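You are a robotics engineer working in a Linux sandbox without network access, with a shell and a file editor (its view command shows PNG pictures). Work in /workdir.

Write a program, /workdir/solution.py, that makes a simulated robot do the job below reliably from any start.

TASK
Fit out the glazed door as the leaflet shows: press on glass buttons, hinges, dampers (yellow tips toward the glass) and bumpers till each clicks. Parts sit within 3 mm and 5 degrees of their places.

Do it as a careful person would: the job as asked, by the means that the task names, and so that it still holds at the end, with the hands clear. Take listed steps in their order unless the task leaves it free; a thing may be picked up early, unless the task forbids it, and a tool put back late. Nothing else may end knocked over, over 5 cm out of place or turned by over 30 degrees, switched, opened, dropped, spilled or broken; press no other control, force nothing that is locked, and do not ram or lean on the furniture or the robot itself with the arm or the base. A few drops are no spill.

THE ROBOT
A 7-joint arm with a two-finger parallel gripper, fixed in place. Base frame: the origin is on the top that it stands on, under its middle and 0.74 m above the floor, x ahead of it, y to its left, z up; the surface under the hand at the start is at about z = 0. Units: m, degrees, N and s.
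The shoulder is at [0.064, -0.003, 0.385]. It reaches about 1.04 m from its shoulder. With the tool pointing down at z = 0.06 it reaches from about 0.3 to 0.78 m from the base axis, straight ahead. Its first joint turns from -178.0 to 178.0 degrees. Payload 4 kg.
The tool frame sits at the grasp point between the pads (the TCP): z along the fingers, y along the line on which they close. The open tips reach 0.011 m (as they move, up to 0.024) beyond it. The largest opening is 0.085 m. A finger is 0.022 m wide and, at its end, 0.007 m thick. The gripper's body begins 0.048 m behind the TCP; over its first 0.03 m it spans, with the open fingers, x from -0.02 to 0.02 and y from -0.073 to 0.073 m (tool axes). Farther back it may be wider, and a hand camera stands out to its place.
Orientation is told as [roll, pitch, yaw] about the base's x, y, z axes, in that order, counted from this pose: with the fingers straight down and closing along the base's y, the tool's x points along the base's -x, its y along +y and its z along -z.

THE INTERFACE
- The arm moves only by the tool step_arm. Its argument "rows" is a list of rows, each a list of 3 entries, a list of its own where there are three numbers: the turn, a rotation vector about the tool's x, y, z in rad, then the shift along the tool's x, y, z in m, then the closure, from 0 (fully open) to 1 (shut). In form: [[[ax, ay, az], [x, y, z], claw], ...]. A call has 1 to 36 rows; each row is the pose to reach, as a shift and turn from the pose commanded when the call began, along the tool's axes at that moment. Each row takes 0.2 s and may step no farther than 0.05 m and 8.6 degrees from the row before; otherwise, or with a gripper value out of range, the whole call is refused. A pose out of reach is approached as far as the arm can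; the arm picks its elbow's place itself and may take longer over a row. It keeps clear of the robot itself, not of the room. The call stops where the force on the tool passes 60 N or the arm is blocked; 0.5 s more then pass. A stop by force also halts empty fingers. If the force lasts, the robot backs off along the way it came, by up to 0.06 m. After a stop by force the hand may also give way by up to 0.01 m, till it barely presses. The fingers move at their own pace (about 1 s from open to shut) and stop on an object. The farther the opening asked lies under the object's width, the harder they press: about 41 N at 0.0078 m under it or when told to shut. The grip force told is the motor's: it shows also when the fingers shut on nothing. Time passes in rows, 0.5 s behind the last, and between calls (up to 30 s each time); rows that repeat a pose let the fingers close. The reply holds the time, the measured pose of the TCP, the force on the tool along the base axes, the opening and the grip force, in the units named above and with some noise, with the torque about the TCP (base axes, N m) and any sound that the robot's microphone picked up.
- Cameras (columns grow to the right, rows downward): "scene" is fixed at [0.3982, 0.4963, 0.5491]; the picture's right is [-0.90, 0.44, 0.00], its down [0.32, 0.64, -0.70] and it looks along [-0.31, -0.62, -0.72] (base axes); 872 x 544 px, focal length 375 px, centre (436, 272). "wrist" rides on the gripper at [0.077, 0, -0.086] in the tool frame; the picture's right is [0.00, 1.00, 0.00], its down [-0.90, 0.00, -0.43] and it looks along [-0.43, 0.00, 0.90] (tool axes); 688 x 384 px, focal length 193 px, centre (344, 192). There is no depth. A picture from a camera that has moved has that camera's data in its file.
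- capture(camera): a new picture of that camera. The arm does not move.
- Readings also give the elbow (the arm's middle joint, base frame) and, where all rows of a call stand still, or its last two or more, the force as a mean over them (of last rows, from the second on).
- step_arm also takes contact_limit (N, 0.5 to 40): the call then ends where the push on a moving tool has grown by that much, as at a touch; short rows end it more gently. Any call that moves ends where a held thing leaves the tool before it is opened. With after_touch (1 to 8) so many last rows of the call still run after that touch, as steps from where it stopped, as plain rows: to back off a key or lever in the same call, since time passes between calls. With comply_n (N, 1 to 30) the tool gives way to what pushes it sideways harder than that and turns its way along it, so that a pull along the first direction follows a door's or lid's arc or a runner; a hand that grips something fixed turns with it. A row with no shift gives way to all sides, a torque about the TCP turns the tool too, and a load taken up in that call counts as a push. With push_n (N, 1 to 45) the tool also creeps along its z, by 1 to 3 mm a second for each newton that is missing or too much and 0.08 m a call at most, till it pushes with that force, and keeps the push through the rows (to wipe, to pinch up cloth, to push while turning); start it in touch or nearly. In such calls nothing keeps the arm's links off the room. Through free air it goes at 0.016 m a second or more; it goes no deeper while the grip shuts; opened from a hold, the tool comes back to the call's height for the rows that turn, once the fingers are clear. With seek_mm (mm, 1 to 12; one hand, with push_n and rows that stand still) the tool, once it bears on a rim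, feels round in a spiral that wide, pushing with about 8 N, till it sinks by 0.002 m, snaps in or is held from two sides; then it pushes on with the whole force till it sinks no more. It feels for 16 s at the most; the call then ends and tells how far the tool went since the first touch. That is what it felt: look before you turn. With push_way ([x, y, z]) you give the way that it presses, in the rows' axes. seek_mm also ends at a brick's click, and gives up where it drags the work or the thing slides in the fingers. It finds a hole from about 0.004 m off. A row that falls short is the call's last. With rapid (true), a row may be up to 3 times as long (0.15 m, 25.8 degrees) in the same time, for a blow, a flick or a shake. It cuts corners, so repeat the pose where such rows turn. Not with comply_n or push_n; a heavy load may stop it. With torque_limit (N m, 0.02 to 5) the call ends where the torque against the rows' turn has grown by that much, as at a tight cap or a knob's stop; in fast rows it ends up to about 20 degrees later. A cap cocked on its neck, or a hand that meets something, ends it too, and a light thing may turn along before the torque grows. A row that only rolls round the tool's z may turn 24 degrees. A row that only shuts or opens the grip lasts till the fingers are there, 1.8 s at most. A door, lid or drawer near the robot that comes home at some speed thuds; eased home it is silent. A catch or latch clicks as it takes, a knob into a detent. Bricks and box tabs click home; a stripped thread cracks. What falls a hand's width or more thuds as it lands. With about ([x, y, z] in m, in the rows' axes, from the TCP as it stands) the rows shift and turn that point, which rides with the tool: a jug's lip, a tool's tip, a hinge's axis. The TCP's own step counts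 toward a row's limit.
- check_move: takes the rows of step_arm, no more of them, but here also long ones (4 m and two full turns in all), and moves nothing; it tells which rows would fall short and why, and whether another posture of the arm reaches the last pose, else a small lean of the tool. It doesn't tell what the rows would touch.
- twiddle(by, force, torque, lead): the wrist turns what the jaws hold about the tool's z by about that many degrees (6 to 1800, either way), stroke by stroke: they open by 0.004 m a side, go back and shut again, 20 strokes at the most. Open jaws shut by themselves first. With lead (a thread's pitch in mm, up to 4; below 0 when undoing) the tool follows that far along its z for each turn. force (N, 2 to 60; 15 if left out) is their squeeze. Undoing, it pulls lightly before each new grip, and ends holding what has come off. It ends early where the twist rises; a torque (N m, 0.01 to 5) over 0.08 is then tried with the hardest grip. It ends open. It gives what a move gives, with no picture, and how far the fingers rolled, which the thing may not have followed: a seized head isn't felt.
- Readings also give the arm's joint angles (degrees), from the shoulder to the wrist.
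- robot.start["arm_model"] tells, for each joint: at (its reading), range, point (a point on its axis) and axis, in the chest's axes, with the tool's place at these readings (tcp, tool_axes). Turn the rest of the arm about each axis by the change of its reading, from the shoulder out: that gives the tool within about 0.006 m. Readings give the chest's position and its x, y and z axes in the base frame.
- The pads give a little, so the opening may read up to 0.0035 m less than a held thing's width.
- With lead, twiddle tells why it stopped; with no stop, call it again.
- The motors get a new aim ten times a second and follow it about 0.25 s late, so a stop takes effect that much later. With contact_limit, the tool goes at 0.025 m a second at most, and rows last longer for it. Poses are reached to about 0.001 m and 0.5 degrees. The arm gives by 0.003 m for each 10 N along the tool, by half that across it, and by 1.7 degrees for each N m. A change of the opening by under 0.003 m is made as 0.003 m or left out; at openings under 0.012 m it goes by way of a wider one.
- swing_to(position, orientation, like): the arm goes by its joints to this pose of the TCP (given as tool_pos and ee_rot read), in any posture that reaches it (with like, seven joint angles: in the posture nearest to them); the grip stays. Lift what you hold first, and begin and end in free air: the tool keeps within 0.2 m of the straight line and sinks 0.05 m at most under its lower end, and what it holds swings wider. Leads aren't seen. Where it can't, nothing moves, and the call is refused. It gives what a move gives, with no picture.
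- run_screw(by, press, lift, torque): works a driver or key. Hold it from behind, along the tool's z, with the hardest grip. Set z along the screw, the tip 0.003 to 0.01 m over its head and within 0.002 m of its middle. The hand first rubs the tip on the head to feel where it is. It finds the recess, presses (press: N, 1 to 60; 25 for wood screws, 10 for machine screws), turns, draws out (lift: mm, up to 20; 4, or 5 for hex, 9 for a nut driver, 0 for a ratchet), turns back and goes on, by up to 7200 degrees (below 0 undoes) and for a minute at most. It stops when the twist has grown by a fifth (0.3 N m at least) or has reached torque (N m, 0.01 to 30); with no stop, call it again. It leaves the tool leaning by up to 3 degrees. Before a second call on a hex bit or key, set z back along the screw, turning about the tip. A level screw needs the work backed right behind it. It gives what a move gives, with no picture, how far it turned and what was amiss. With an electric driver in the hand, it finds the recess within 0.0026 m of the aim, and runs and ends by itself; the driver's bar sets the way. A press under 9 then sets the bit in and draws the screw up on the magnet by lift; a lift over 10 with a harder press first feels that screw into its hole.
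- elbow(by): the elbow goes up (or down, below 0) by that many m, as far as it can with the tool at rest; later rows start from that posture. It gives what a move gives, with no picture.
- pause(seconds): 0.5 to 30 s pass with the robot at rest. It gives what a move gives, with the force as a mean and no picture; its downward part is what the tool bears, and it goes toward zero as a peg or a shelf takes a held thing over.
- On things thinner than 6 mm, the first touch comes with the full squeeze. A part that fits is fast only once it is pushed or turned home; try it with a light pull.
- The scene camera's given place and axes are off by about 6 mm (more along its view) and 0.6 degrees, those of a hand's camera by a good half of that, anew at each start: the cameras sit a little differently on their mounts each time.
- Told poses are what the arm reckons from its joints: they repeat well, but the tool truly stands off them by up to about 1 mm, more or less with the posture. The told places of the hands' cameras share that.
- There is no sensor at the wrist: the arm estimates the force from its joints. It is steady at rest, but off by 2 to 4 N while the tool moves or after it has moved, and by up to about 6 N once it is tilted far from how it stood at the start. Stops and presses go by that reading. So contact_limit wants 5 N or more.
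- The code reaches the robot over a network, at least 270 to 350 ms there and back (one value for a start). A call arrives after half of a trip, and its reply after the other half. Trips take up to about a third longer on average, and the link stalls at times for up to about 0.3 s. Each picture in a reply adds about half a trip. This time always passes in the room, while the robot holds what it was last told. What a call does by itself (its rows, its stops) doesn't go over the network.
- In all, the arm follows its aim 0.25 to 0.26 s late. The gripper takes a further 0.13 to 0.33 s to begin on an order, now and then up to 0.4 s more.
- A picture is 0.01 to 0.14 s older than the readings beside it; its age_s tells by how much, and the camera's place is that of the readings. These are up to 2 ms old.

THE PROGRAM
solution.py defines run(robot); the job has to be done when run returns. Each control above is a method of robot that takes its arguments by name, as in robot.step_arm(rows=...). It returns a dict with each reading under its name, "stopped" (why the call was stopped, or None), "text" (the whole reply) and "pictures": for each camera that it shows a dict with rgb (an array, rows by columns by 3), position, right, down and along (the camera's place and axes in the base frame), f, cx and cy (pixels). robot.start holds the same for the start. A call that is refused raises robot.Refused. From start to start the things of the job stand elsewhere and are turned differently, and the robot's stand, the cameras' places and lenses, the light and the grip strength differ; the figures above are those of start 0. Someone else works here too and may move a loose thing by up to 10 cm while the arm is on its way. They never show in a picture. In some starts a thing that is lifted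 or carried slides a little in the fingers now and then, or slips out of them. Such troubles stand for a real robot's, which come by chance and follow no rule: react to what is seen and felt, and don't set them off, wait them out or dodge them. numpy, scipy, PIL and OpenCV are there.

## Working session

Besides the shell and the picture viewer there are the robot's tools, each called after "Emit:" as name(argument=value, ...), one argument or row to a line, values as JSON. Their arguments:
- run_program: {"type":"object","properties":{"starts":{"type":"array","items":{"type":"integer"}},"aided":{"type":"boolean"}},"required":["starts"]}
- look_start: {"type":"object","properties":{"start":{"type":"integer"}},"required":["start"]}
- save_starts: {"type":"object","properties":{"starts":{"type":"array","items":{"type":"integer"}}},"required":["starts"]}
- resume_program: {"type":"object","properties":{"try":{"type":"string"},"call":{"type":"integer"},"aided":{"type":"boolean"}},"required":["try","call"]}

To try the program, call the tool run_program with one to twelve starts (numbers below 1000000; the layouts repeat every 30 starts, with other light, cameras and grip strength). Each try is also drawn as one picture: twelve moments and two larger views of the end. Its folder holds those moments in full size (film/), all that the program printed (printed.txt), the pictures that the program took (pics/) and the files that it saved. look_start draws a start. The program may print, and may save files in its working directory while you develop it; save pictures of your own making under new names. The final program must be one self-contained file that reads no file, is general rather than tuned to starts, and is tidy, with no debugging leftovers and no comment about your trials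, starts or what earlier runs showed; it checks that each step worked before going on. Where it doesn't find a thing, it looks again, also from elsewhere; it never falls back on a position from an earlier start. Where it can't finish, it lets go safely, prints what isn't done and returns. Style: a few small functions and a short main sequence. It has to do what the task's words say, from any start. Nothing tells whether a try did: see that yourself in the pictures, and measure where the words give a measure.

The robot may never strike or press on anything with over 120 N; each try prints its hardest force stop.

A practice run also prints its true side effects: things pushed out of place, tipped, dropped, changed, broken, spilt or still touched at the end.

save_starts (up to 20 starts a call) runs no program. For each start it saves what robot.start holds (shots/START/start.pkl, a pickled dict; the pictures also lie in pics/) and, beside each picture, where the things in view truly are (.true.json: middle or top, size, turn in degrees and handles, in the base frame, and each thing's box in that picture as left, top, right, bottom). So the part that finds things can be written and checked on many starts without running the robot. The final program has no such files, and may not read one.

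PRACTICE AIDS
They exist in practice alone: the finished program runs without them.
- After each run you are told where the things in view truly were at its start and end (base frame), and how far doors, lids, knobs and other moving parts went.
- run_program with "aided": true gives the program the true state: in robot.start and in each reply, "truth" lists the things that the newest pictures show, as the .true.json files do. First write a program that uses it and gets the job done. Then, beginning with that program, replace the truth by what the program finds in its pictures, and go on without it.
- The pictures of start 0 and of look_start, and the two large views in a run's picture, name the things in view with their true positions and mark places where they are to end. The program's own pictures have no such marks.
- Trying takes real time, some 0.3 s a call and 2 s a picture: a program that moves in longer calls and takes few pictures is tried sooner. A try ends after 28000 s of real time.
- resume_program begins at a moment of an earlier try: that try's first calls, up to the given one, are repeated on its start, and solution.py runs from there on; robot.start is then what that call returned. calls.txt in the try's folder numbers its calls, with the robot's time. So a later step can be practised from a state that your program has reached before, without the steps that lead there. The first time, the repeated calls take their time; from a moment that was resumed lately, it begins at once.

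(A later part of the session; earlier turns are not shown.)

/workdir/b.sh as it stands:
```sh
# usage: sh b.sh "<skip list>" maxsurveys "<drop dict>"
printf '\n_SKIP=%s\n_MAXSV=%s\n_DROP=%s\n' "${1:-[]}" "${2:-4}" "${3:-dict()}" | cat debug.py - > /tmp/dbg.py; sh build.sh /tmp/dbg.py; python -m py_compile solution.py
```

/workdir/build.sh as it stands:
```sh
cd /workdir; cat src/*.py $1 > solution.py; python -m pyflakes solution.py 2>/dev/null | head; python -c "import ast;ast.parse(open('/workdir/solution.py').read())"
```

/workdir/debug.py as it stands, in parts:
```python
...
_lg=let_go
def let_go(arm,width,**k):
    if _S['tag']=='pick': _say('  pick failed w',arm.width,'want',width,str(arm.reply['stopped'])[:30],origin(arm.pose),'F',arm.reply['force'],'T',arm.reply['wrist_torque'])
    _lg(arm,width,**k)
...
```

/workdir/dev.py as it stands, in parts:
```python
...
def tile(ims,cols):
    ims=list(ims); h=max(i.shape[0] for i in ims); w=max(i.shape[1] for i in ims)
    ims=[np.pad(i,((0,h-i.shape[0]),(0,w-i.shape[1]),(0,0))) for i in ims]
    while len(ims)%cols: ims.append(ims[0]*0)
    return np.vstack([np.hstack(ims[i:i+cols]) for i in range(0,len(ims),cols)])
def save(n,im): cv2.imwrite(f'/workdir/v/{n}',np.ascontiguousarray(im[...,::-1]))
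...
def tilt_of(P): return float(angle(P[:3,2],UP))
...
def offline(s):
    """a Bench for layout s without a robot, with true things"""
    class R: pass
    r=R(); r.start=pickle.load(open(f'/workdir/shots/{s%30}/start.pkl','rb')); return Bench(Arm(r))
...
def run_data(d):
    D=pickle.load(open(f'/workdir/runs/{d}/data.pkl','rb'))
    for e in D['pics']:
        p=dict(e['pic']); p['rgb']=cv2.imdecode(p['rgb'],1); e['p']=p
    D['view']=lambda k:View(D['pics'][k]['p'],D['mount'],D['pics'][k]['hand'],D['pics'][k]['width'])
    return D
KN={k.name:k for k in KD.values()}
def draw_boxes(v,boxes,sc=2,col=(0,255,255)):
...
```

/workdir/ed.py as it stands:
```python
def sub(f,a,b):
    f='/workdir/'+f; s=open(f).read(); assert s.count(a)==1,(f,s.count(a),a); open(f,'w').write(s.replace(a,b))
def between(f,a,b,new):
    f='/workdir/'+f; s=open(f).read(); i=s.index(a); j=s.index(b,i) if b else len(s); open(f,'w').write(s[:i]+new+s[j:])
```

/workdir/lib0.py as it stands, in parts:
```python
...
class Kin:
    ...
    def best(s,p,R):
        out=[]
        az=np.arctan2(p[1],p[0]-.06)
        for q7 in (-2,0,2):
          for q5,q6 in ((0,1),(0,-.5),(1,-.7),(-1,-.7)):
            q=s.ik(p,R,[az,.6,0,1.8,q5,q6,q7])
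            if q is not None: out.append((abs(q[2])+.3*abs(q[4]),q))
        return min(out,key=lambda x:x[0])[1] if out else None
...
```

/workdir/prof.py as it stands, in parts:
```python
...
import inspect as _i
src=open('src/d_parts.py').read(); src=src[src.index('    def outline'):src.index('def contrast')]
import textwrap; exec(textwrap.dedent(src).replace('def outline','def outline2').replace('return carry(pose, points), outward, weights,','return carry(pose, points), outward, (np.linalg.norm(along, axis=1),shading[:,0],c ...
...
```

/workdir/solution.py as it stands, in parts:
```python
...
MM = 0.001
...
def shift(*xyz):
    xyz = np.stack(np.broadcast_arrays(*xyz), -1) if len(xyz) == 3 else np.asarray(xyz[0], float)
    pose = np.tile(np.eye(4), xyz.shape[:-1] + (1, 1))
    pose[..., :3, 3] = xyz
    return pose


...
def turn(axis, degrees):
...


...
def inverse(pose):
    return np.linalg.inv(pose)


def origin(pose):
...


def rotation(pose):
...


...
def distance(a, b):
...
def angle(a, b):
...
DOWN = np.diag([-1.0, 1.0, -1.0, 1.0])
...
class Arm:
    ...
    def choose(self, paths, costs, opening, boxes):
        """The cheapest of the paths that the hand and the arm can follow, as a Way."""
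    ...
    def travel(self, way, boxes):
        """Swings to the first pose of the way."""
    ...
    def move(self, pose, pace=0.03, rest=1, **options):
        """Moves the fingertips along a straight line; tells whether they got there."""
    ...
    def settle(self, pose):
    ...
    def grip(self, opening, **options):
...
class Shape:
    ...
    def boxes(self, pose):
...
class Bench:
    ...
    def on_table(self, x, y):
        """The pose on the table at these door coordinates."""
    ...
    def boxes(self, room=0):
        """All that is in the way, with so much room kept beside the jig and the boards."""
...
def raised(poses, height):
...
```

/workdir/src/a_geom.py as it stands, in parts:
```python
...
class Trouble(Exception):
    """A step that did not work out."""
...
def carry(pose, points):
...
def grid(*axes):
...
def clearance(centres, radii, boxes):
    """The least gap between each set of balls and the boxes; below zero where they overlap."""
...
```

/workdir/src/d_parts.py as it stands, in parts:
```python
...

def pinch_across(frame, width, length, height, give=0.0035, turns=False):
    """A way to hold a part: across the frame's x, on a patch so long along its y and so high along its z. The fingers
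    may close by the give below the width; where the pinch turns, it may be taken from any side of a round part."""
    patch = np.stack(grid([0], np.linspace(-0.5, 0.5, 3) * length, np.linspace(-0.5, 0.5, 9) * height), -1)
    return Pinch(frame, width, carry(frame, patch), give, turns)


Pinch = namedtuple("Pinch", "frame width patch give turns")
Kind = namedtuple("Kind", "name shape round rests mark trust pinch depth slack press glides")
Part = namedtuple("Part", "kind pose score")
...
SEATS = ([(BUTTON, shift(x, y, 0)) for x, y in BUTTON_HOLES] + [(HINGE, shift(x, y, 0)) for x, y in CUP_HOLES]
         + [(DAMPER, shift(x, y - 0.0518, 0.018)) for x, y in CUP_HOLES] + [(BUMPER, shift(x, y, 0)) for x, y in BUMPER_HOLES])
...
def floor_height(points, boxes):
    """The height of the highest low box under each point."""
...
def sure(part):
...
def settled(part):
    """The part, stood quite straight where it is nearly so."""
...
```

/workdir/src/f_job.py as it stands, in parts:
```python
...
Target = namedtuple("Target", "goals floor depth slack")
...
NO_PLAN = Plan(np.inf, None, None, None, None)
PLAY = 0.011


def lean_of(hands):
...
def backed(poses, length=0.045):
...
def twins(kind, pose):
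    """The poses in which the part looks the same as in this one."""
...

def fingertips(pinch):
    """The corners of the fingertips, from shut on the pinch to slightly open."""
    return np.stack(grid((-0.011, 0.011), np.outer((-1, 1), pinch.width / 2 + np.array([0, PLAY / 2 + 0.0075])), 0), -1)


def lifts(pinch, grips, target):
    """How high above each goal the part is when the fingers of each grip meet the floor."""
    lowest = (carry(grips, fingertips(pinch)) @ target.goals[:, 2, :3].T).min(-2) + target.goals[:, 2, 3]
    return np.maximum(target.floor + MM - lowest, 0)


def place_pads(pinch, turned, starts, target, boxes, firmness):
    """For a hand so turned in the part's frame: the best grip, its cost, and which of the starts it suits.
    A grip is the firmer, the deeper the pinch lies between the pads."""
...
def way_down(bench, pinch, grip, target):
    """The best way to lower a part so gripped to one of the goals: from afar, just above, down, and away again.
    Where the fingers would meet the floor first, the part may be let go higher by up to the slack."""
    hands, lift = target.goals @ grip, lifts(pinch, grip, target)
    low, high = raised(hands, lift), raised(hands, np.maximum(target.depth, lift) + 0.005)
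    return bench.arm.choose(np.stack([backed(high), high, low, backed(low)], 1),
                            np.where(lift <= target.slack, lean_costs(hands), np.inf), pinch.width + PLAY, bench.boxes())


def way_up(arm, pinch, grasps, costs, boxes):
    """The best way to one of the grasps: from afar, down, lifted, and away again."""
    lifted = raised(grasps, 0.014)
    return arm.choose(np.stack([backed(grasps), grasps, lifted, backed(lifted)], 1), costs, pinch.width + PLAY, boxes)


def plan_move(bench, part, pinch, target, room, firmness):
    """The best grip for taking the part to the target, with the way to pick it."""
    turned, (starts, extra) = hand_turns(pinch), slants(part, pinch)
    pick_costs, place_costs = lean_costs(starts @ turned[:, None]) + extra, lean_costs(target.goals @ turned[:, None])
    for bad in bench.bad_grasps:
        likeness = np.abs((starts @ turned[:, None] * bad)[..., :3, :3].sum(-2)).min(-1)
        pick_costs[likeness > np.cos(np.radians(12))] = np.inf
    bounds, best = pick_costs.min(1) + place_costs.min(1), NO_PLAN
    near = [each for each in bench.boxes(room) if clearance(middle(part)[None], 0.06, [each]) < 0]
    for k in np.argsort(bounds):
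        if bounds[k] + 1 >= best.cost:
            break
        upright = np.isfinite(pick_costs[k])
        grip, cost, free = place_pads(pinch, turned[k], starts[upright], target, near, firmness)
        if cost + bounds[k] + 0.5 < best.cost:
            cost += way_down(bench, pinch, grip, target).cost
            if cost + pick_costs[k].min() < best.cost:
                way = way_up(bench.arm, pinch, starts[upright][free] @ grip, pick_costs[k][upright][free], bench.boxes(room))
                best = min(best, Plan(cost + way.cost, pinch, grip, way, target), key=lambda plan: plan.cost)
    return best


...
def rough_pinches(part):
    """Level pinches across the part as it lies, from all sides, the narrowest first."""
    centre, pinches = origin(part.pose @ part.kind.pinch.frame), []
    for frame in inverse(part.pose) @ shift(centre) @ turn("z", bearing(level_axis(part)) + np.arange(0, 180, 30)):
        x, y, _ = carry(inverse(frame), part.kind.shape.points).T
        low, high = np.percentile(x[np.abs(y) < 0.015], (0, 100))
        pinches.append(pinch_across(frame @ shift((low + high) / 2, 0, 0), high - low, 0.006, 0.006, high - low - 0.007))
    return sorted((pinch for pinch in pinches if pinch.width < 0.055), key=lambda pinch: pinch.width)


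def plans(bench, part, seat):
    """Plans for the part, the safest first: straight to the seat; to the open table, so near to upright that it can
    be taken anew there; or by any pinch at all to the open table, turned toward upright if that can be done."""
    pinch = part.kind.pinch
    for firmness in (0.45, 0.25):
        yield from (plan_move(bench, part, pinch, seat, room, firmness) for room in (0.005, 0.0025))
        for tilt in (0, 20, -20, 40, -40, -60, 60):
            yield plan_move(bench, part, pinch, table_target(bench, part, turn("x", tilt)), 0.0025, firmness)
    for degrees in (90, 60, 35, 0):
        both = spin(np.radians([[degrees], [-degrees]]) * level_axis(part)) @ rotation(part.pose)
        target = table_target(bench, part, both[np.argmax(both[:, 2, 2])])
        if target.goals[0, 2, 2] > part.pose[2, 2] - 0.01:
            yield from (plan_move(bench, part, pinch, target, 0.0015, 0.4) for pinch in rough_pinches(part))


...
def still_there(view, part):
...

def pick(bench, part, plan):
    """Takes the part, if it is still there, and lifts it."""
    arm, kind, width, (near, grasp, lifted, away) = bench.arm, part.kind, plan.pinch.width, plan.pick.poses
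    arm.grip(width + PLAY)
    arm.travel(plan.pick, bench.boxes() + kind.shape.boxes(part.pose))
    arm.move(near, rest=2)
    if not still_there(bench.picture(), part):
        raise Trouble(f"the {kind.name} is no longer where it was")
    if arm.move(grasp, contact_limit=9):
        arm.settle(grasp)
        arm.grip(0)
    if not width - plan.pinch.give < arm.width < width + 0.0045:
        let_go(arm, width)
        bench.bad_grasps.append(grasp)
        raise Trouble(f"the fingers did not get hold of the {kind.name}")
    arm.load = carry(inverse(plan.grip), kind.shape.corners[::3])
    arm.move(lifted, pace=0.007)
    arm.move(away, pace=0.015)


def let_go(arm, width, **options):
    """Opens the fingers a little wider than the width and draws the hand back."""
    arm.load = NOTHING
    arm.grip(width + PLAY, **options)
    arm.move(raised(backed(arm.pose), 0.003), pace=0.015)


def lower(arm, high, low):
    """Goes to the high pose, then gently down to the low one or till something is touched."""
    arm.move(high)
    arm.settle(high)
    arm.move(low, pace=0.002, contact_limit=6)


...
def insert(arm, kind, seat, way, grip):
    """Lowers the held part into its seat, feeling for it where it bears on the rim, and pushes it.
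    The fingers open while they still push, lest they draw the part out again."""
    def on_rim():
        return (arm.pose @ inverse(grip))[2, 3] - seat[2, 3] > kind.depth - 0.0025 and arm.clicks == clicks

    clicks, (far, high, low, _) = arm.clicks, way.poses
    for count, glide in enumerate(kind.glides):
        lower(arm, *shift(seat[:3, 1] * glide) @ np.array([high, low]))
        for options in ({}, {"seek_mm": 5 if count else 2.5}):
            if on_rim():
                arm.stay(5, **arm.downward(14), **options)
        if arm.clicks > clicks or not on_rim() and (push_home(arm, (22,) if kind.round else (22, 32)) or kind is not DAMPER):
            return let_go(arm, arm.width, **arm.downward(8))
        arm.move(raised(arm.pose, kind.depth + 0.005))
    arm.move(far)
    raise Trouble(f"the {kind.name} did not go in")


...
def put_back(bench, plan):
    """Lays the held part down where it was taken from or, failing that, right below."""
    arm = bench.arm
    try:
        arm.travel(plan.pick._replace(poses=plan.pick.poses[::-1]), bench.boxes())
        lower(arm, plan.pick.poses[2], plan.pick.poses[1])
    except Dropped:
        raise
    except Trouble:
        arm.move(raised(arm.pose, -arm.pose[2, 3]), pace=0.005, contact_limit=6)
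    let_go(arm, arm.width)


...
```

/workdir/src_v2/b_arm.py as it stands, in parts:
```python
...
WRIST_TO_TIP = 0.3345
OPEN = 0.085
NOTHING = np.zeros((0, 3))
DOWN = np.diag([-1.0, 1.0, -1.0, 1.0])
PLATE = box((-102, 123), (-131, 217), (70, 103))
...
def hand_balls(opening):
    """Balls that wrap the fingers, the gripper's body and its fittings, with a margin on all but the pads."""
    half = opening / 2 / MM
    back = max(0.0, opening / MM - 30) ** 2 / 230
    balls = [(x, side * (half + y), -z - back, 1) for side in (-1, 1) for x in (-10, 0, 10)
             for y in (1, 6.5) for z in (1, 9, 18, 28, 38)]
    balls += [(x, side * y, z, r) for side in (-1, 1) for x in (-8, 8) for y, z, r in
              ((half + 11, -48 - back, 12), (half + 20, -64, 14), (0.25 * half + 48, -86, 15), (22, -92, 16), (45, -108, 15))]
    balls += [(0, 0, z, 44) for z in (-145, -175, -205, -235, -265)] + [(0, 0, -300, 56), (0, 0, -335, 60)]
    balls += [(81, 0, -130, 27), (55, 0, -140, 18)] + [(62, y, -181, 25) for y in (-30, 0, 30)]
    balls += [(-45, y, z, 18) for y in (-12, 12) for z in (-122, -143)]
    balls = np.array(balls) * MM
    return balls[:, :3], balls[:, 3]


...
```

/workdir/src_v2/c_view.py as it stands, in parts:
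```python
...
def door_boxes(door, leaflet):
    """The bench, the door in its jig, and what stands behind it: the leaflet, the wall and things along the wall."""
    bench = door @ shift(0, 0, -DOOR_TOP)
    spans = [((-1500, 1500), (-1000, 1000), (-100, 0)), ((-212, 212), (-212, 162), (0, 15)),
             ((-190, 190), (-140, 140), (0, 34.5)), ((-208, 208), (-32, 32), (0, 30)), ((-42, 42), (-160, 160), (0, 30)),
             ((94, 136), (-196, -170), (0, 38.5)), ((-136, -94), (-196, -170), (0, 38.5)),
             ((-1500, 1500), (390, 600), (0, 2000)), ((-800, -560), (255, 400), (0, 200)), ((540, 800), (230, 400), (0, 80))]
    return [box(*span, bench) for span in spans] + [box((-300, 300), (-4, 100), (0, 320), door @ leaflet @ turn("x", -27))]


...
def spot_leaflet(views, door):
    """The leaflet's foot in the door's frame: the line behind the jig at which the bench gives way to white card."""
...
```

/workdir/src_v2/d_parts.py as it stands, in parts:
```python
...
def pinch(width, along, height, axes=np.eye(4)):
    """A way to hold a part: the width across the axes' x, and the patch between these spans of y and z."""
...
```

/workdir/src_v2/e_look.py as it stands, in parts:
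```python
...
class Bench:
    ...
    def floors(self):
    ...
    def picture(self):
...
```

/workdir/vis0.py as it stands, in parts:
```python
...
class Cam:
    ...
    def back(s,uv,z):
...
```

```bash
cd /workdir; cut -c1-200 runs/035_start4/log.txt | grep -v "seat inf" | head -60
```

```text
[629 c11 r12] seen hinge [0.244 0.127 0.014] tilt 180 score 0.66 err [ 0.2  0.8 -1.1] true tilt 180 yaw 86.0
[629 c11 r30]   DRAG [25.986 14.99   0.   ] lean 15
[665 c18 r39]   lowered  stopped in row 7: the force on
[683 c30 r51] seen hinge [0.261 0.131 0.014] tilt 180 score 0.65 err [ 0.9  1.1 -1. ] true tilt 180 yaw 84.0
[683 c30 r66]   DRAG [11.904  9.127  0.   ] lean 15
[716 c38 r75]   lowered  stopped in row 7: the force on
[733 c50 r86] seen hinge [0.264 0.133 0.014] tilt 180 score 0.64 err [ 1.2  1.1 -1.1] true tilt 180 yaw 84.0
[733 c50 r100]   DRAG [12.993  7.495  0.   ] lean 15
[764 c59 r108]   lowered  stopped in row 7: the force on
[782 c71 r122] seen hinge [0.27  0.136 0.014] tilt 180 score 0.65 err [ 0.9  0.6 -1. ] true tilt 180 yaw 85.0
[782 c71 r146]   DRAG [12.993  7.495  0.   ] lean 15
[823 c78 r156]   lowered  stopped in row 8: the force on
[840 c90 r169] seen hinge [0.274 0.137 0.014] tilt 180 score 0.66 err [ 0.4  1.  -1. ] true tilt 180 yaw 86.0
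[840 c90 r181]   plan table tilt 120 w 0.016 5.0 room 0.0015 0.4 leans 20 62 grip [ -0.  -43.7  12.5]
[865 c95 r188]     step_arm heard None stopped stopped in row 3: the force on the tool changed by as much as was asked; the commanded pos w 0.0264
[869 c95 r188]   pick failed w 0.0264 want 0.016036085558749302 stopped in row 3: the force on [0.262 0.138 0.008] F [0.8, 0.2, 2.4] T [-0.11, 0.27, 0.12]
[872 c97 r189]   ! pick the fingers did not get hold of the hinge
[883 c105 r200] seen hinge [0.274 0.137 0.014] tilt 180 score 0.62 err [ 0.3  1.  -1.3] true tilt 180 yaw 86.0
[883 c105 r218]   plan table tilt 120 w 0.016 6.8 room 0.0015 0.4 leans 5 65 grip [ -0.  -43.9  15.4]
[916 c111 r227]     step_arm heard None stopped stopped in row 3: the force on the tool changed by as much as was asked; the commanded pos w 0.0273
[919 c111 r227]   pick failed w 0.0273 want 0.0160702788429178 stopped in row 3: the force on [0.261 0.139 0.005] F [0.4, -0.4, 0.7] T [-0.13, 0.43, -0.04]
[922 c113 r228]   ! pick the fingers did not get hold of the hinge
[939 c124 r242] seen hinge [0.274 0.137 0.014] tilt 180 score 0.6 err [ 0.2  1.  -1.2] true tilt 180 yaw 86.0
[939 c124 r263]   plan table tilt 145 w 0.016 7.1 room 0.0015 0.4 leans 35 70 grip [  0.  -44.4  10. ]
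[982 c133 r276]     step_arm heard None stopped stopped in row 3: the force on the tool changed by as much as was asked; the commanded pos w 0.0267
[986 c133 r276]   pick failed w 0.0267 want 0.01606802373827415 stopped in row 3: the force on [0.263 0.137 0.01 ] F [0.1, 0.1, 1.7] T [-0.11, 0.13, -0.1]
[989 c135 r277]   ! pick the fingers did not get hold of the hinge
[1003 c145 r287] seen hinge [0.274 0.137 0.014] tilt 180 score 0.67 err [-0.3  1.1 -1.4] true tilt 180 yaw 86.0
[1003 c145 r320]   DRAG [11.904  9.127  0.   ] lean 15
[1046 c152 r333]   lowered  stopped in row 7: the force on
[1060 c162 r344] seen hinge [0.276 0.138 0.014] tilt 179 score 0.63 err [ 0.3  1.4 -1.4] true tilt 180 yaw 87.0
[1060 c162 r357]   plan table tilt 60 w 0.016 8.0 room 0.0025 0.25 leans 45 75 grip [  0.  -45.    8.3]
[1090 c168 r365]   pick failed w 0.0275 want 0.016 None [0.265 0.139 0.012] F [4.1, -1.5, 8.3] T [-0.07, 0.26, -0.3]
[1093 c170 r367]   ! pick the fingers did not get hold of the hinge
[1105 c178 r377] seen hinge [0.276 0.138 0.014] tilt 180 score 0.61 err [ 0.4  1.4 -1.2] true tilt 180 yaw 88.0
[1105 c178 r403]   plan table tilt 120 w 0.016 5.8 room 0.0015 0.4 leans 0 60 grip [ -0. -36.  16.]
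[1147 c186 r415]     step_arm heard None stopped stopped in row 3: the force on the tool changed by as much as was asked; the commanded pos w 0.0273
[1150 c186 r415]   pick failed w 0.0273 want 0.016066268415014212 stopped in row 3: the force on [0.271 0.138 0.005] F [0.3, 0.1, 0.0] T [0.12, 0.37, -0.05]
[1153 c188 r417]   ! pick the fingers did not get hold of the hinge
[1170 c199 r428] seen hinge [0.276 0.138 0.014] tilt 180 score 0.6 err [ 0.1  1.5 -1.3] true tilt 180 yaw 88.0
[1170 c199 r453]   plan table tilt 120 w 0.016 6.8 room 0.0015 0.4 leans 15 75 grip [ -0.  -42.8  13.4]
[1241 c223 r481]   lowered [-17.9  -8.6  15.7  -0.5  78.3  44.6] None
[1259 c235 r491] seen hinge [0.239 0.474 0.014] tilt 180 score 0.66 err [-0.6  0.5 -1.1] true tilt 180 yaw 57.0
[1259 c235 r501]   plan table tilt 60 w 0.016 7.8 room 0.0025 0.25 leans 50 70 grip [ -0.  -25.6   8. ]
[1296 c249 r514]     swing_to heard None stopped the held thing left the tool; the commanded pose is now the measured one w 0.0
[1299 c249 r514]   ! deliver the part has left the fingers
[1316 c261 r524] seen hinge [0.207 0.453 0.013] tilt 176 score 0.6 err [ 0.1  0.  -2.1] true tilt 180 yaw 35.0
[1316 c261 r533]   plan table tilt 60 w 0.016 8.7 room 0.0025 0.25 leans 65 55 grip [  0.  -45.9   4. ]
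[1340 c269 r541]     step_arm heard None stopped stopped in row 1: the force on the tool changed by as much as was asked; the commanded pos w 0.0273
[1342 c269 r541]   pick failed w 0.0273 want 0.016 stopped in row 1: the force on [0.216 0.438 0.03 ] F [1.4, 0.8, 3.2] T [-0.21, -0.11, -0.1]
[1345 c271 r542]   ! pick the fingers did not get hold of the hinge
[1364 c282 r554] seen hinge [0.199 0.469 0.014] tilt 180 score 0.66 err [ 0.   0.5 -1.3] true tilt 180 yaw 31.0
[1364 c282 r562]   plan table tilt 60 w 0.016 8.2 room 0.0025 0.25 leans 45 75 grip [ -0.  -27.    8.3]
[1418 c306 r585]   lowered [-0.4 -1.4  0.2  0.2  0.2 -0. ] stopped in row 10: the force o
[1441 c319 r598] seen hinge [0.291 0.452 0.011] tilt 13 score 0.53 err [-1.3  1.1 -0.4] true tilt 13 yaw 87.0
[1441 c319 r598]   plan seat 2.6 room 0.005 0.45 leans 12 25 grip [ -0.  -40.1   5.7]
[1471 c333 r612]   held w 0.0159 top 0.097 err [ 0.5 -0.3 -0.4] true tilt 1 yaw -90.0 my tilt 0
[1478 c338 r617]   lowered [-0.6 -0.3 11.8  0.2  0.2  0. ] stopped in row 5: the force on
[1480 c339 r618]   push 14  F 10.9 w 0.0159   [-0.7 -1.2  9.   0.2  0.3  0.2]
[1482 c340 r620]   push 22  F 13.6 w 0.0159   [ 0.3 -0.7 -0.4 -0.6  0.  -0.1]
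```

```bash
cd /workdir; export OMP_NUM_THREADS=1; cat > t.py <<'EOF'
from dev import *
D=run_data('035_start4'); ims=[]
for T in (916,1147,1340,1090):
    e=min([e for e in D['ev'] if e['what']=='near'],key=lambda e:abs(e['t']-T)); v=D['view'](e['pics'][0])
    p=min([q for q in D['ev'] if q['what']=='plan'],key=lambda q:abs(q['t']-T))
    im=draw_boxes(v,p['boxes'],3); ims.append(im[150:800,600:1450])
save('a.png',tile(ims,2))
EOF
python t.py
```

```text
Traceback (most recent call last):
  File "/workdir/t.py", line 5, in <module>
    p=min([q for q in D['ev'] if q['what']=='plan'],key=lambda q:abs(q['t']-T))
  File "/workdir/t.py", line 5, in <lambda>
    p=min([q for q in D['ev'] if q['what']=='plan'],key=lambda q:abs(q['t']-T))
                                                                     ~^^^^^
KeyError: 't'
```

View /workdir/v/a.png

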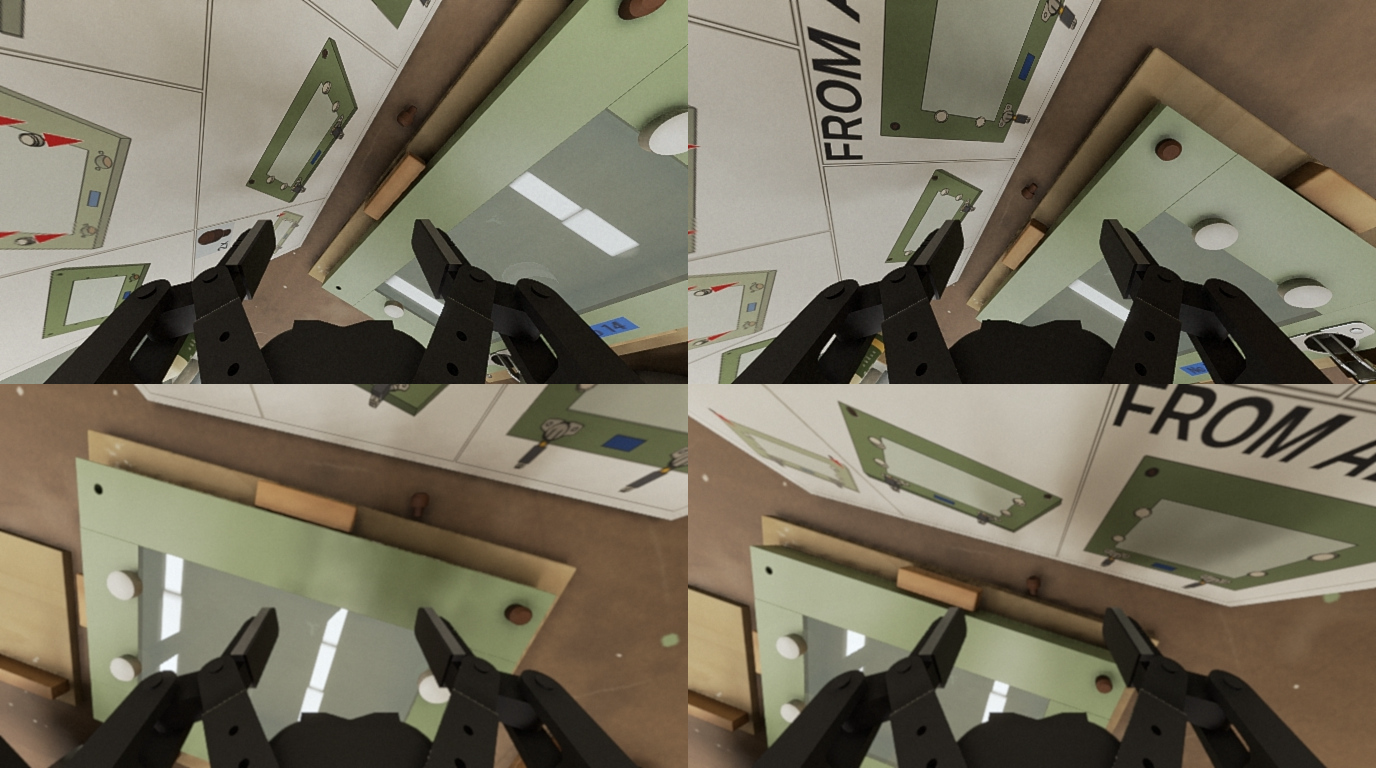

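```bash
cd /workdir; export OMP_NUM_THREADS=1; sed -i "s/    p=min(\[q for q in D\['ev'\] if q\['what'\]=='plan'\].*/    p=[q for q in D['ev'] if q['what']=='plan'][0]/" t.py; python t.py
```

```text
(no output)
```

View /workdir/v/a.png

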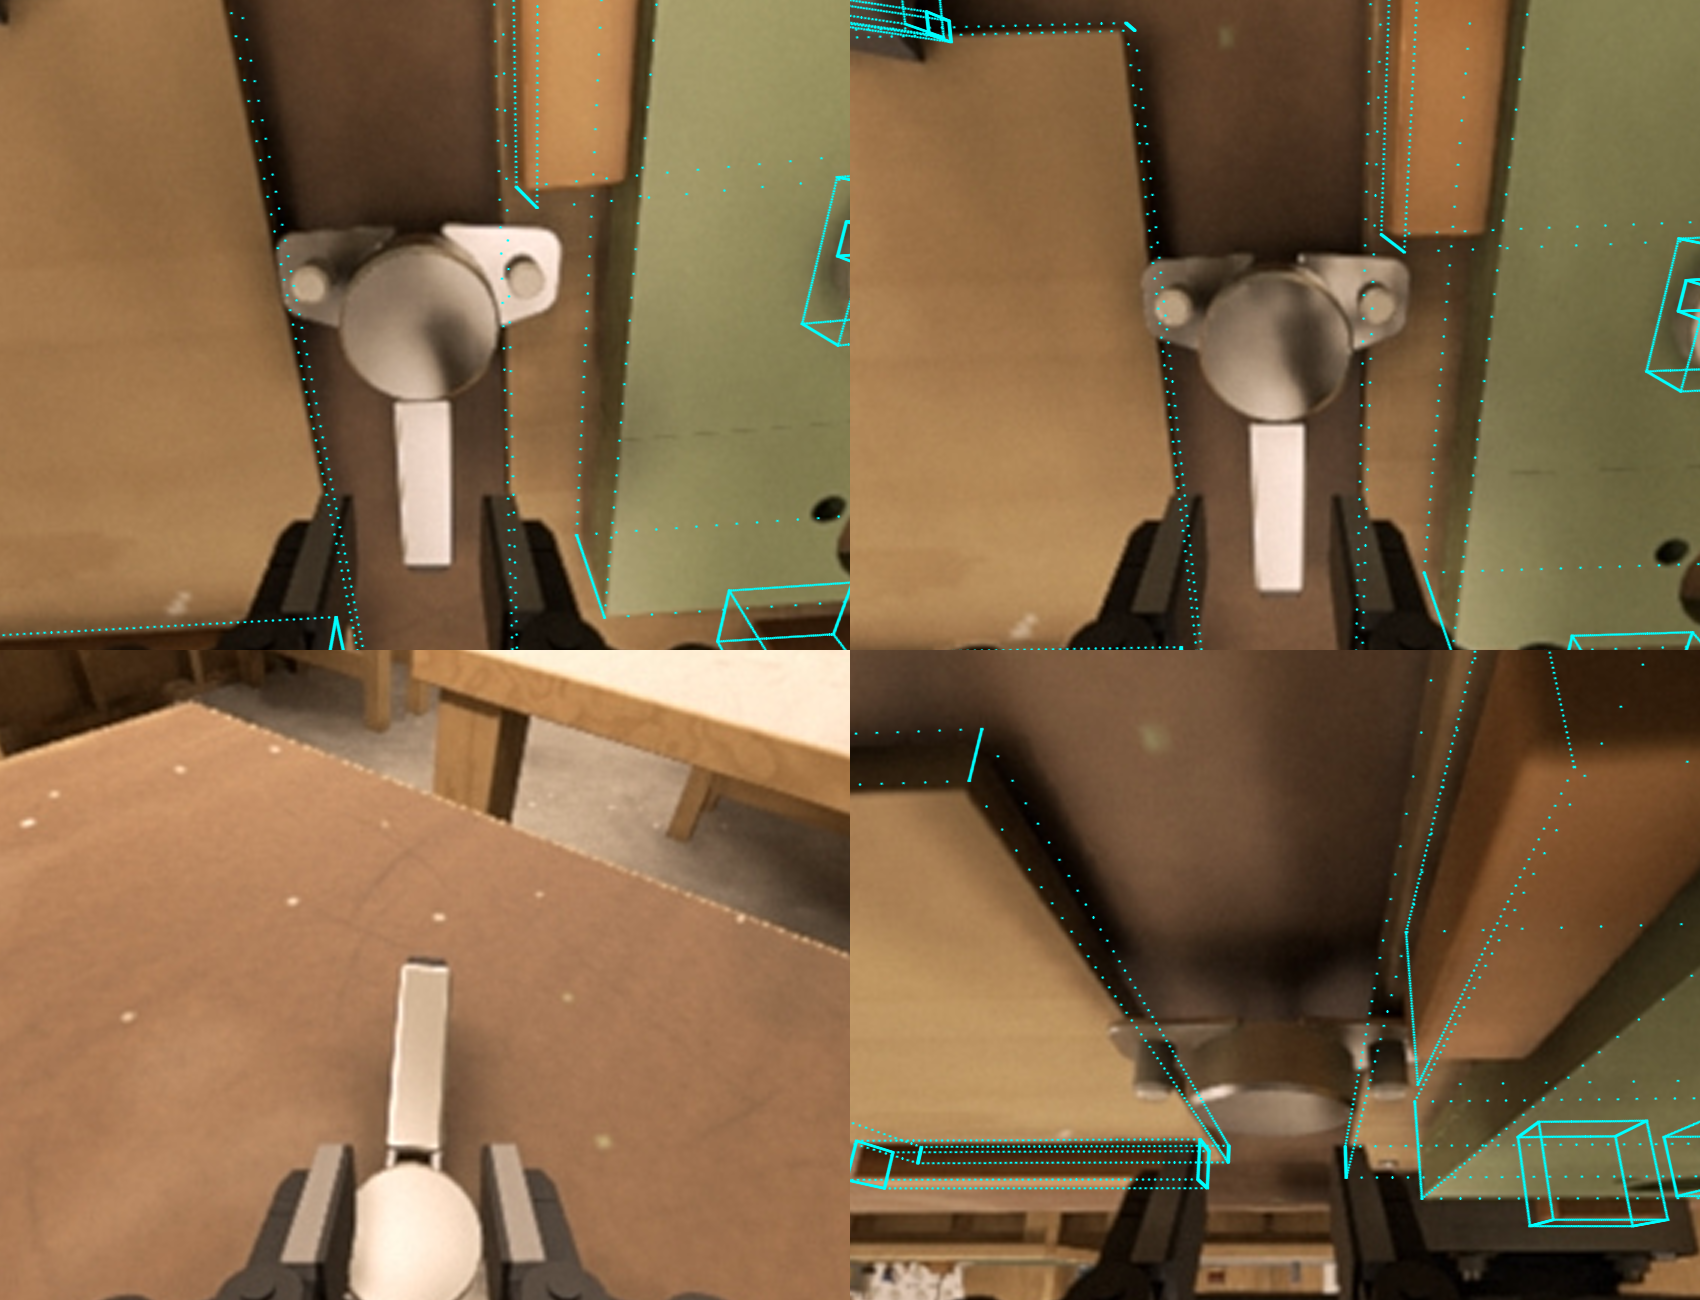

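```bash
cd /workdir; export OMP_NUM_THREADS=1; sh b.sh "[]" 1; python rs.py 033_start4 5 613; cat >> solution.py <<'EOF'
def install(b,kind,seat):
    arm=b.arm
    def probe(x,y,z0,z1,tag):
        base=b.on_table(x,y)@turn('z',90)@DOWN
        if distance(origin(arm.pose),origin(base))>.12:
            way=arm.choose(np.array([[raised(base@turn('z',a),.07)] for a in (0,180)]),np.zeros(2),.027,b.boxes()); arm.travel(way,b.boxes())
        base=shift(origin(base))@rotation(arm.pose if angle(arm.pose[:3,0],base[:3,0])>90 else base)
        if angle(arm.pose[:3,0],(b.on_table(x,y)@turn('z',90)@DOWN)[:3,0])>90: base=b.on_table(x,y)@turn('z',270)@DOWN
        arm.grip(.027); arm.move(raised(base,z0)); arm.settle(raised(base,z0))
        arm.move(raised(base,z1),pace=.003,contact_limit=7)
        print(tag,'z',round((arm.pose[2,3]-base[2,3])*1e3,1),'dx',round((inverse(b.door)@arm.pose)[0,3]*1e3-x*1e3,1),bool(arm.reply['stopped']),arm.reply['force'],arm.width)
        arm.move(raised(base,z0))
    probe(-.27,.12,.02,-.004,'open table')
    for gap in (1,3,5,8): probe(-.212-.021-gap*MM,.11,.025,-.004,f'jig gap {gap}')
    for gap in (1,3,6): probe(-.190-.021-gap*MM,.10,.045,.010,f'door gap {gap}')
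    probe(-.233,-.09,.02,-.004,'channel jig side') if 0 else None
    probe(-.238,-.20,.03,-.004,'channel')
EOF
```

```text
(no output)
```

Emit:
resume_program(
  try="033_start4",
  call=317,
  aided=true,
)

```text
start 4: the program ran to its end; ended at 708 s after 62 calls; force stops 0; side effects: none; picture: runs/036_start4/film.png
truly, at the start (base frame, m): glass button middle [0.198, -0.369, 0.018], turned 168.0 degrees; glass button middle [0.414, -0.377, 0.01], turned 51.0 degrees; glass button middle [0.354, -0.532, 0.01], turned 11.0 degrees; glass button middle [0.391, -0.324, 0.008], turned -114.0 degrees; cup hinge middle [0.223, 0.283, 0.023], turned -91.0 degrees; cup hinge middle [0.221, 0.205, 0.023], turned -91.0 degrees; clip-on damper middle [0.386, 0.228, 0.014], turned -12.0 degrees; clip-on damper middle [0.524, 0.239, 0.01], turned 110.0 degrees; door bumper middle [0.469, -0.524, 0.007], turned 65.0 degrees; door bumper middle [0.071, -0.35, 0.007], turned -52.0 degrees; leaflet middle [0.663, -0.124, 0.133], turned -88.0 degrees; glazed door middle [0.36, -0.1, 0.025], turned -90.0 degrees
truly, at the end (base frame, m): glass button middle [0.315, 0.041, 0.034], turned -117.0 degrees; glass button middle [0.314, -0.239, 0.034], turned 83.0 degrees; glass button middle [0.404, -0.239, 0.034], turned 55.0 degrees; glass button middle [0.405, 0.041, 0.034], turned -117.0 degrees; cup hinge middle [0.211, -0.214, 0.037], turned -90.0 degrees; cup hinge middle [0.244, 0.126, 0.015], turned 86.0 degrees; clip-on damper middle [0.386, 0.228, 0.014], turned -12.0 degrees; clip-on damper middle [0.524, 0.239, 0.01], turned 110.0 degrees; door bumper middle [0.469, -0.524, 0.007], turned 65.0 degrees; door bumper middle [0.071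, -0.35, 0.007], turned -52.0 degrees; glazed door middle [0.36, -0.099, 0.025], turned -90.0 degrees; hinge board middle [0.263, 0.243, 0.012], turned -91.0 degrees; leaflet middle [0.663, -0.124, 0.133], turned -88.0 degrees
open table z -0.4 dx -0.5 True [0.7, -0.2, 2.2] 0.0275
jig gap 1 z 5.6 dx 0.3 True [0.2, 0.6, 1.4] 0.0275
jig gap 3 z 5.5 dx -0.2 True [2.1, -1.1, 0.6] 0.0275
jig gap 5 z 5.2 dx 0.7 True [1.1, -0.4, 0.4] 0.0275
jig gap 8 z -0.5 dx -1.1 True [1.7, -1.3, 2.1] 0.0275
door gap 1 z 27.4 dx -0.1 True [0.6, -0.3, 1.2] 0.0275
door gap 3 z 27.1 dx 0.0 True [1.9, -0.2, 1.9] 0.0275
door gap 6 z 11.2 dx -0.7 False [0.1, -0.6, 5.1] 0.0275
stopped no clear way for the arm
fitted 5 clicks 5 pops 0 real 32
```

```bash
cd /workdir; python - <<'EOF'
from ed import *
sub('src/b_arm.py','''    balls = [(x, side * (half + y), -z - back, 1) for side in (-1, 1) for x in (-10, 0, 10)
             for y in (1, 6.5) for z in (1, 9, 18, 28, 38)]
''','''    profile = [(1, 1), (6.5, 1), (1, 10), (1, 20), (1, 30), (1, 38), (12.5, 7.5), (12.5, 17), (12.5, 27), (12.5, 37)]
    balls = [(x, side * (half + y), -z - back, 1) for side in (-1, 1) for x in (-10, 0, 10) for y, z in profile]
''')
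sub('src/c_view.py','((-212, 212), (-212, 162), (0, 15))','((-212, 212), (-212, 162), (0, 12.5))')
between('src/d_parts.py','def pinch_across','Kind = namedtuple','''def pinch_across(frame, width, length, height, play=PLAY, give=0.0035, turns=False):
    """A way to hold a part: across the frame's x, on a patch so long along its y and so high along its z.
    The fingers come with that play and may close by the give below the width. A pinch that turns may be
    taken from any side of a round part."""
    patch = np.stack(grid([0], np.linspace(-0.5, 0.5, 3) * length, np.linspace(-0.5, 0.5, 9) * height), -1)
    return Pinch(frame, carry(frame, patch), width, width + play, width - give, turns)


Pinch = namedtuple("Pinch", "frame patch width opening least turns")
''')
sub('src/f_job.py','PLAY = 0.011\n','')
sub('src/b_arm.py','OPEN = 0.085\n','OPEN = 0.085\nPLAY = 0.011\n')
between('src/f_job.py','def fingertips','def lifts','''def fingertips(pinch):
    """The corners of the fingertips: of their faces when shut on the pinch, and of their backs when open."""
    profile = [(pinch.width / 2, 0), (pinch.opening / 2 + 0.0075, 0), (pinch.opening / 2 + 0.0135, -0.0065)]
    return np.array([(x, side * y, z) for x in (-0.011, 0.011) for side in (-1, 1) for y, z in profile])


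def fouls(kind, pinch, grip):
    """Whether the open fingers would run into the part itself on their way to that grip."""
    centres, radii = hand_balls(pinch.opening)
    return not kind.round and clearance(carry(np.array([grip, backed(grip)]), centres), radii, kind.shape.blocks).min() < MM


''')
sub('src/f_job.py','np.inf), pinch.width + PLAY, bench.boxes())','np.inf), pinch.opening, bench.boxes())')
sub('src/f_job.py','costs, pinch.width + PLAY, boxes)','costs, pinch.opening, boxes)')
sub('src/f_job.py','if cost + bounds[k] + 0.5 < best.cost:','if cost + bounds[k] + 0.5 < best.cost and not fouls(part.kind, pinch, grip):')
sub('src/f_job.py','''        pinches.append(pinch_across(frame @ shift((low + high) / 2, 0, 0), high - low, 0.006, 0.006, high - low - 0.007))''',
'''        width, frame = high - low, frame @ shift((low + high) / 2, 0, 0)
        pinches.append(pinch_across(frame, width, 0.006, 0.006, play=0.007, give=width - 0.007))''')
sub('src/f_job.py','for room in (0.005, 0.0025))','for room in (0.004, 0.0015))')
sub('src/f_job.py','turn("x", tilt)), 0.0025, firmness)','turn("x", tilt)), 0.0015, firmness)')
sub('src/f_job.py','target, 0.0015, 0.4)','target, 0.001, 0.4)')
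between('src/f_job.py','def pick(','def lower(','''def pick(bench, part, plan):
    """Takes the part, if it is still there, and lifts it."""
    arm, kind, pinch, (near, grasp, lifted, away) = bench.arm, part.kind, plan.pinch, plan.pick.poses
    arm.grip(pinch.opening)
    arm.travel(plan.pick, bench.boxes() + kind.shape.boxes(part.pose))
    arm.move(near, rest=2)
    if not still_there(bench.picture(), part):
        raise Trouble(f"the {kind.name} is no longer where it was")
    if arm.move(grasp, contact_limit=9):
        arm.settle(grasp)
        arm.grip(0)
    if arm.closure < 1 or not pinch.least < arm.width < pinch.width + 0.0045:
        let_go(arm, pinch.opening)
        bench.bad_grasps.append(grasp)
        raise Trouble(f"the fingers did not get hold of the {kind.name}")
    arm.load = carry(inverse(plan.grip), kind.shape.corners[::3])
    arm.move(lifted, pace=0.007)
    arm.move(away, pace=0.015)


def let_go(arm, opening=None, **options):
    """Opens the fingers a little, or to that opening, and draws the hand back."""
    arm.load = NOTHING
    arm.grip(opening or arm.width + PLAY, **options)
    arm.move(raised(backed(arm.pose), 0.003), pace=0.015)


''')
s=open('src/f_job.py').read(); s=s.replace('let_go(arm, arm.width, **','let_go(arm, **').replace('let_go(arm, arm.width)','let_go(arm)'); open('src/f_job.py','w').write(s)
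sub('debug.py','def let_go(arm,width,**k):','def let_go(arm,width=None,**k):')
EOF
grep -n "let_go\|PLAY" src/*.py; export OMP_NUM_THREADS=1; cat > alllay.py <<'EOF'
from dev import *
# plans for all surveyed parts of recorded runs
for d in sys.argv[1:]:
    D=run_data(d); sv=[e for e in D['ev'] if e['what']=='survey'][0]
    b=offline(int(d.split('start')[1])); b.door=D['door']; b.boards=sv['boards']
    b.leaflet=D['leaflet'] if 'leaflet' in D else spot_leaflet([D['view'](k) for k in range(6)],b.door)
    L=[Part(KN[k],p,s) for k,p,s in sv['loose']]; b.loose=[p for p in L if sure(p)]; line=d
    for k,seat in SEATS:
        c=[p for p in b.loose if p.kind is k]
        if not c: line+=' | none'; continue
        b.loose=[p for p in b.loose if p is not c[0]]; part=settled(c[0]); T=Target(twins(k,b.door@seat),b.door[2,3],k.depth,k.slack)
        p=next((p for p in plans(b,part,T) if p is not NO_PLAN),None); b.done.append((k,seat))
        line+=f" | {k.name[-6:-3]}{tilt_of(part.pose):.0f} "+('NONE' if p is None else f"{'S' if p.target is T else 'T%.0f'%tilt_of(p.target.goals[0])} {p.cost:.1f}")
    print(line,flush=True)
EOF
(python alllay.py 033_start4 033_start9 033_start2 027_start0 027_start1 > o1.txt 2>&1 &) ; timeout 560 python alllay.py 033_start8 033_start3 033_start7 027_start5 027_start6; sleep 20; cat o1.txt; python plantest.py 033_start4
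```

```text
src/b_arm.py:7:PLAY = 0.011
src/d_parts.py:141:def pinch_across(frame, width, length, height, play=PLAY, give=0.0035, turns=False):
src/f_job.py:218:        let_go(arm, pinch.opening)
src/f_job.py:226:def let_go(arm, opening=None, **options):
src/f_job.py:229:    arm.grip(opening or arm.width + PLAY, **options)
src/f_job.py:262:            return let_go(arm, **arm.downward(8))
src/f_job.py:327:    let_go(arm)
src/f_job.py:338:        let_go(arm)
033_start8 | but0 S 0.8 | but0 S 1.0 | but0 S 1.2 | but0 S 2.3 | hi13 S 1.9 | hi13 S 2.4 | dam0 T0 1.8 | dam0 T0 2.0 | bum90 T20 4.2 | bum71 S 4.5
033_start3 | but0 S 1.1 | but0 S 1.1 | but0 S 1.2 | but0 S 2.2 | hi13 S 3.2 | hi0 S 2.9 | dam0 S 1.7 | dam0 T0 1.8 | bum90 T20 5.2 | bum0 S 1.1
033_start7 | but0 S 0.9 | but0 S 1.8 | but0 S 2.1 | but0 S 2.4 | hi0 S 3.0 | hi13 S 2.4 | dam0 S 3.1 | dam0 S 3.0 | bum90 T0 5.3 | bum0 S 2.5
027_start5 | but0 S 2.3 | but44 S 3.5 | but0 S 1.9 | but44 S 2.7 | hi13 T0 1.4 | hi0 S 1.5 | dam0 T0 0.8 | dam0 S 2.5 | bum71 S 4.9 | bum71 T11 3.9
027_start6 | but0 S 0.9 | but0 S 1.1 | but0 S 1.0 | but0 S 2.0 | hi13 S 1.4 | hi13 S 3.5 | dam0 S 1.8 | dam0 S 3.7 | bum90 T0 4.2 | bum180 NONE
033_start4 | but0 S 0.9 | but0 S 1.2 | but44 T16 5.8 | but44 S 3.3 | hi0 S 2.8 | hi0 S 3.2 | dam0 S 2.8 | dam0 T0 1.8 | bum90 T0 6.0 | bum71 S 4.4
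033_start9 | but0 S 0.7 | but0 S 1.2 | but0 S 1.4 | but0 S 1.9 | hi13 S 2.6 | hi0 S 3.4 | dam0 S 3.9 | dam0 S 3.0 | bum71 S 5.5 | bum71 T0 4.1
033_start2 | but0 S 1.4 | but0 S 1.4 | but0 S 1.5 | but0 S 2.7 | hi0 S 2.5 | hi13 S 2.5 | dam0 S 2.2 | dam0 S 2.8 | bum90 T0 4.6 | bum90 T0 5.2
027_start0 | but0 S 0.9 | but0 S 1.1 | but0 S 1.2 | but0 S 2.0 | hi0 S 2.3 | hi13 S 3.4 | dam0 S 2.9 | dam18 S 5.8 | bum90 T20 4.5 | bum90 T0 4.6
027_start1 | but0 S 0.7 | but0 S 1.1 | but0 S 1.2 | but0 S 2.1 | hi13 S 2.3 | hi13 S 2.8 | dam0 S 2.9 | dam0 T0 2.1 | bum134 T60 4.6 | bum90 T0 5.2
t4 334 glass button [225.  32. -25.] tilt 44 4s -> seat w 0.026 cost 2.4 leans 9 35 firm 0.79 lift 4.3
t4 524 hinge [-226. -115.  -20.] tilt 180 17s DRAG [-11.481  27.716  -0.   ] lean 15 2s
```

```bash
cd /workdir; export OMP_NUM_THREADS=1; cat > resttest.py <<'EOF'
from dev import *
# plans for each rest of each kind at some spots
d=sys.argv[1]; rng=np.random.default_rng(int(sys.argv[2]))
D=run_data(d); sv=[e for e in D['ev'] if e['what']=='survey'][0]
b=offline(int(d.split('start')[1])); b.door=D['door']; b.boards=sv['boards']
b.leaflet=D['leaflet'] if 'leaflet' in D else spot_leaflet([D['view'](k) for k in range(6)],b.door)
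for k in [KN[n] for n in sys.argv[3].split(',')]:
  for r in k.rests:
    if tilt_of(r)<60: continue
    line=f"{k.name} {tilt_of(r):.0f} {r[2,:2].round(1)}"
    for x,y in eval(os.environ.get('SP','[(.42,-.25),(0,0),(-.3,.13)]')):
        P=b.on_table(x,y)@turn('z',rng.uniform(0,360))@r@shift(-k.shape.middle); P[2,3]+=floor_height(origin(b.on_table(x,y)),b.floors())-carry(P,k.shape.corners)[:,2].min()
        part=Part(k,P,1); seat=b.door@[s for kk,s in SEATS if kk is k][0]; T=Target(twins(k,seat),b.door[2,3],k.depth,k.slack); t0=time.time()
        p=next((p for p in plans(b,part,T) if p is not NO_PLAN),None)
        line+=" | "+('NONE' if p is None else f"{'S' if p.target is T else 'T%.0f'%tilt_of(p.target.goals[0])} w{p.pinch.width*1e3:.0f} c{p.cost:.1f} l{lean_of(p.pick.poses[1]):.0f}")+f" {time.time()-t0:.0f}s"
    print(line,flush=True)
EOF
(python resttest.py 033_start9 1 "glass button,bumper" > o1.txt 2>&1 &) ; timeout 560 python resttest.py 033_start9 2 "hinge,damper"; sleep 30; cat o1.txt
```

```text
hinge 90 [-1.   0.3] | T0 w54 c6.2 l40 6s | T0 w54 c6.7 l30 20s | T0 w54 c6.9 l40 7s
hinge 90 [1.  0.3] | T0 w54 c6.6 l30 7s | T0 w54 c6.2 l40 18s | T0 w54 c6.5 l30 7s
hinge 180 [0. 0.] | T60 w16 c7.4 l65 2s | T60 w16 c7.7 l50 7s | T60 w16 c7.2 l65 2s
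hinge 159 [ 0.  -0.4] | T40 w16 c7.4 l39 2s | T40 w16 c7.0 l64 3s | T40 w16 c7.1 l39 2s
damper 90 [-1.  0.] | T0 w49 c4.1 l50 8s | T30 w46 c5.3 l7 25s | T0 w49 c4.1 l40 7s
damper 90 [1. 0.] | T0 w49 c4.2 l35 7s | T0 w49 c4.1 l50 16s | T30 w46 c4.0 l15 11s
damper 90 [0. 1.] | S w22 c3.7 l40 0s | S w22 c4.0 l45 1s | S w22 c4.0 l25 0s
damper 180 [-0.  0.] | T90 w21 c4.8 l50 9s | T90 w49 c5.5 l50 14s | T90 w49 c6.6 l40 10s
glass button 90 [0. 1.] | S w26 c5.0 l30 1s | T20 w26 c5.8 l5 13s | S w26 c5.4 l30 1s
glass button 180 [0. 0.] | T90 w26 c5.8 l30 9s | T90 w26 c5.9 l65 17s | T90 w26 c6.1 l50 9s
bumper 71 [0.  0.9] | S w14 c4.7 l6 1s | S w14 c5.2 l6 3s | S w14 c5.0 l6 2s
bumper 90 [0. 1.] | T0 w14 c4.4 l50 4s | T0 w14 c4.8 l50 8s | T20 w14 c4.4 l10 6s
bumper 134 [0.  0.7] | T40 w14 c5.6 l29 4s | T20 w14 c7.3 l49 4s | T40 w14 c5.4 l44 4s
bumper 180 [0. 0.] | T120 w14 c4.7 l0 8s | T90 w14 c6.8 l65 12s | T120 w14 c4.0 l0 9s
```

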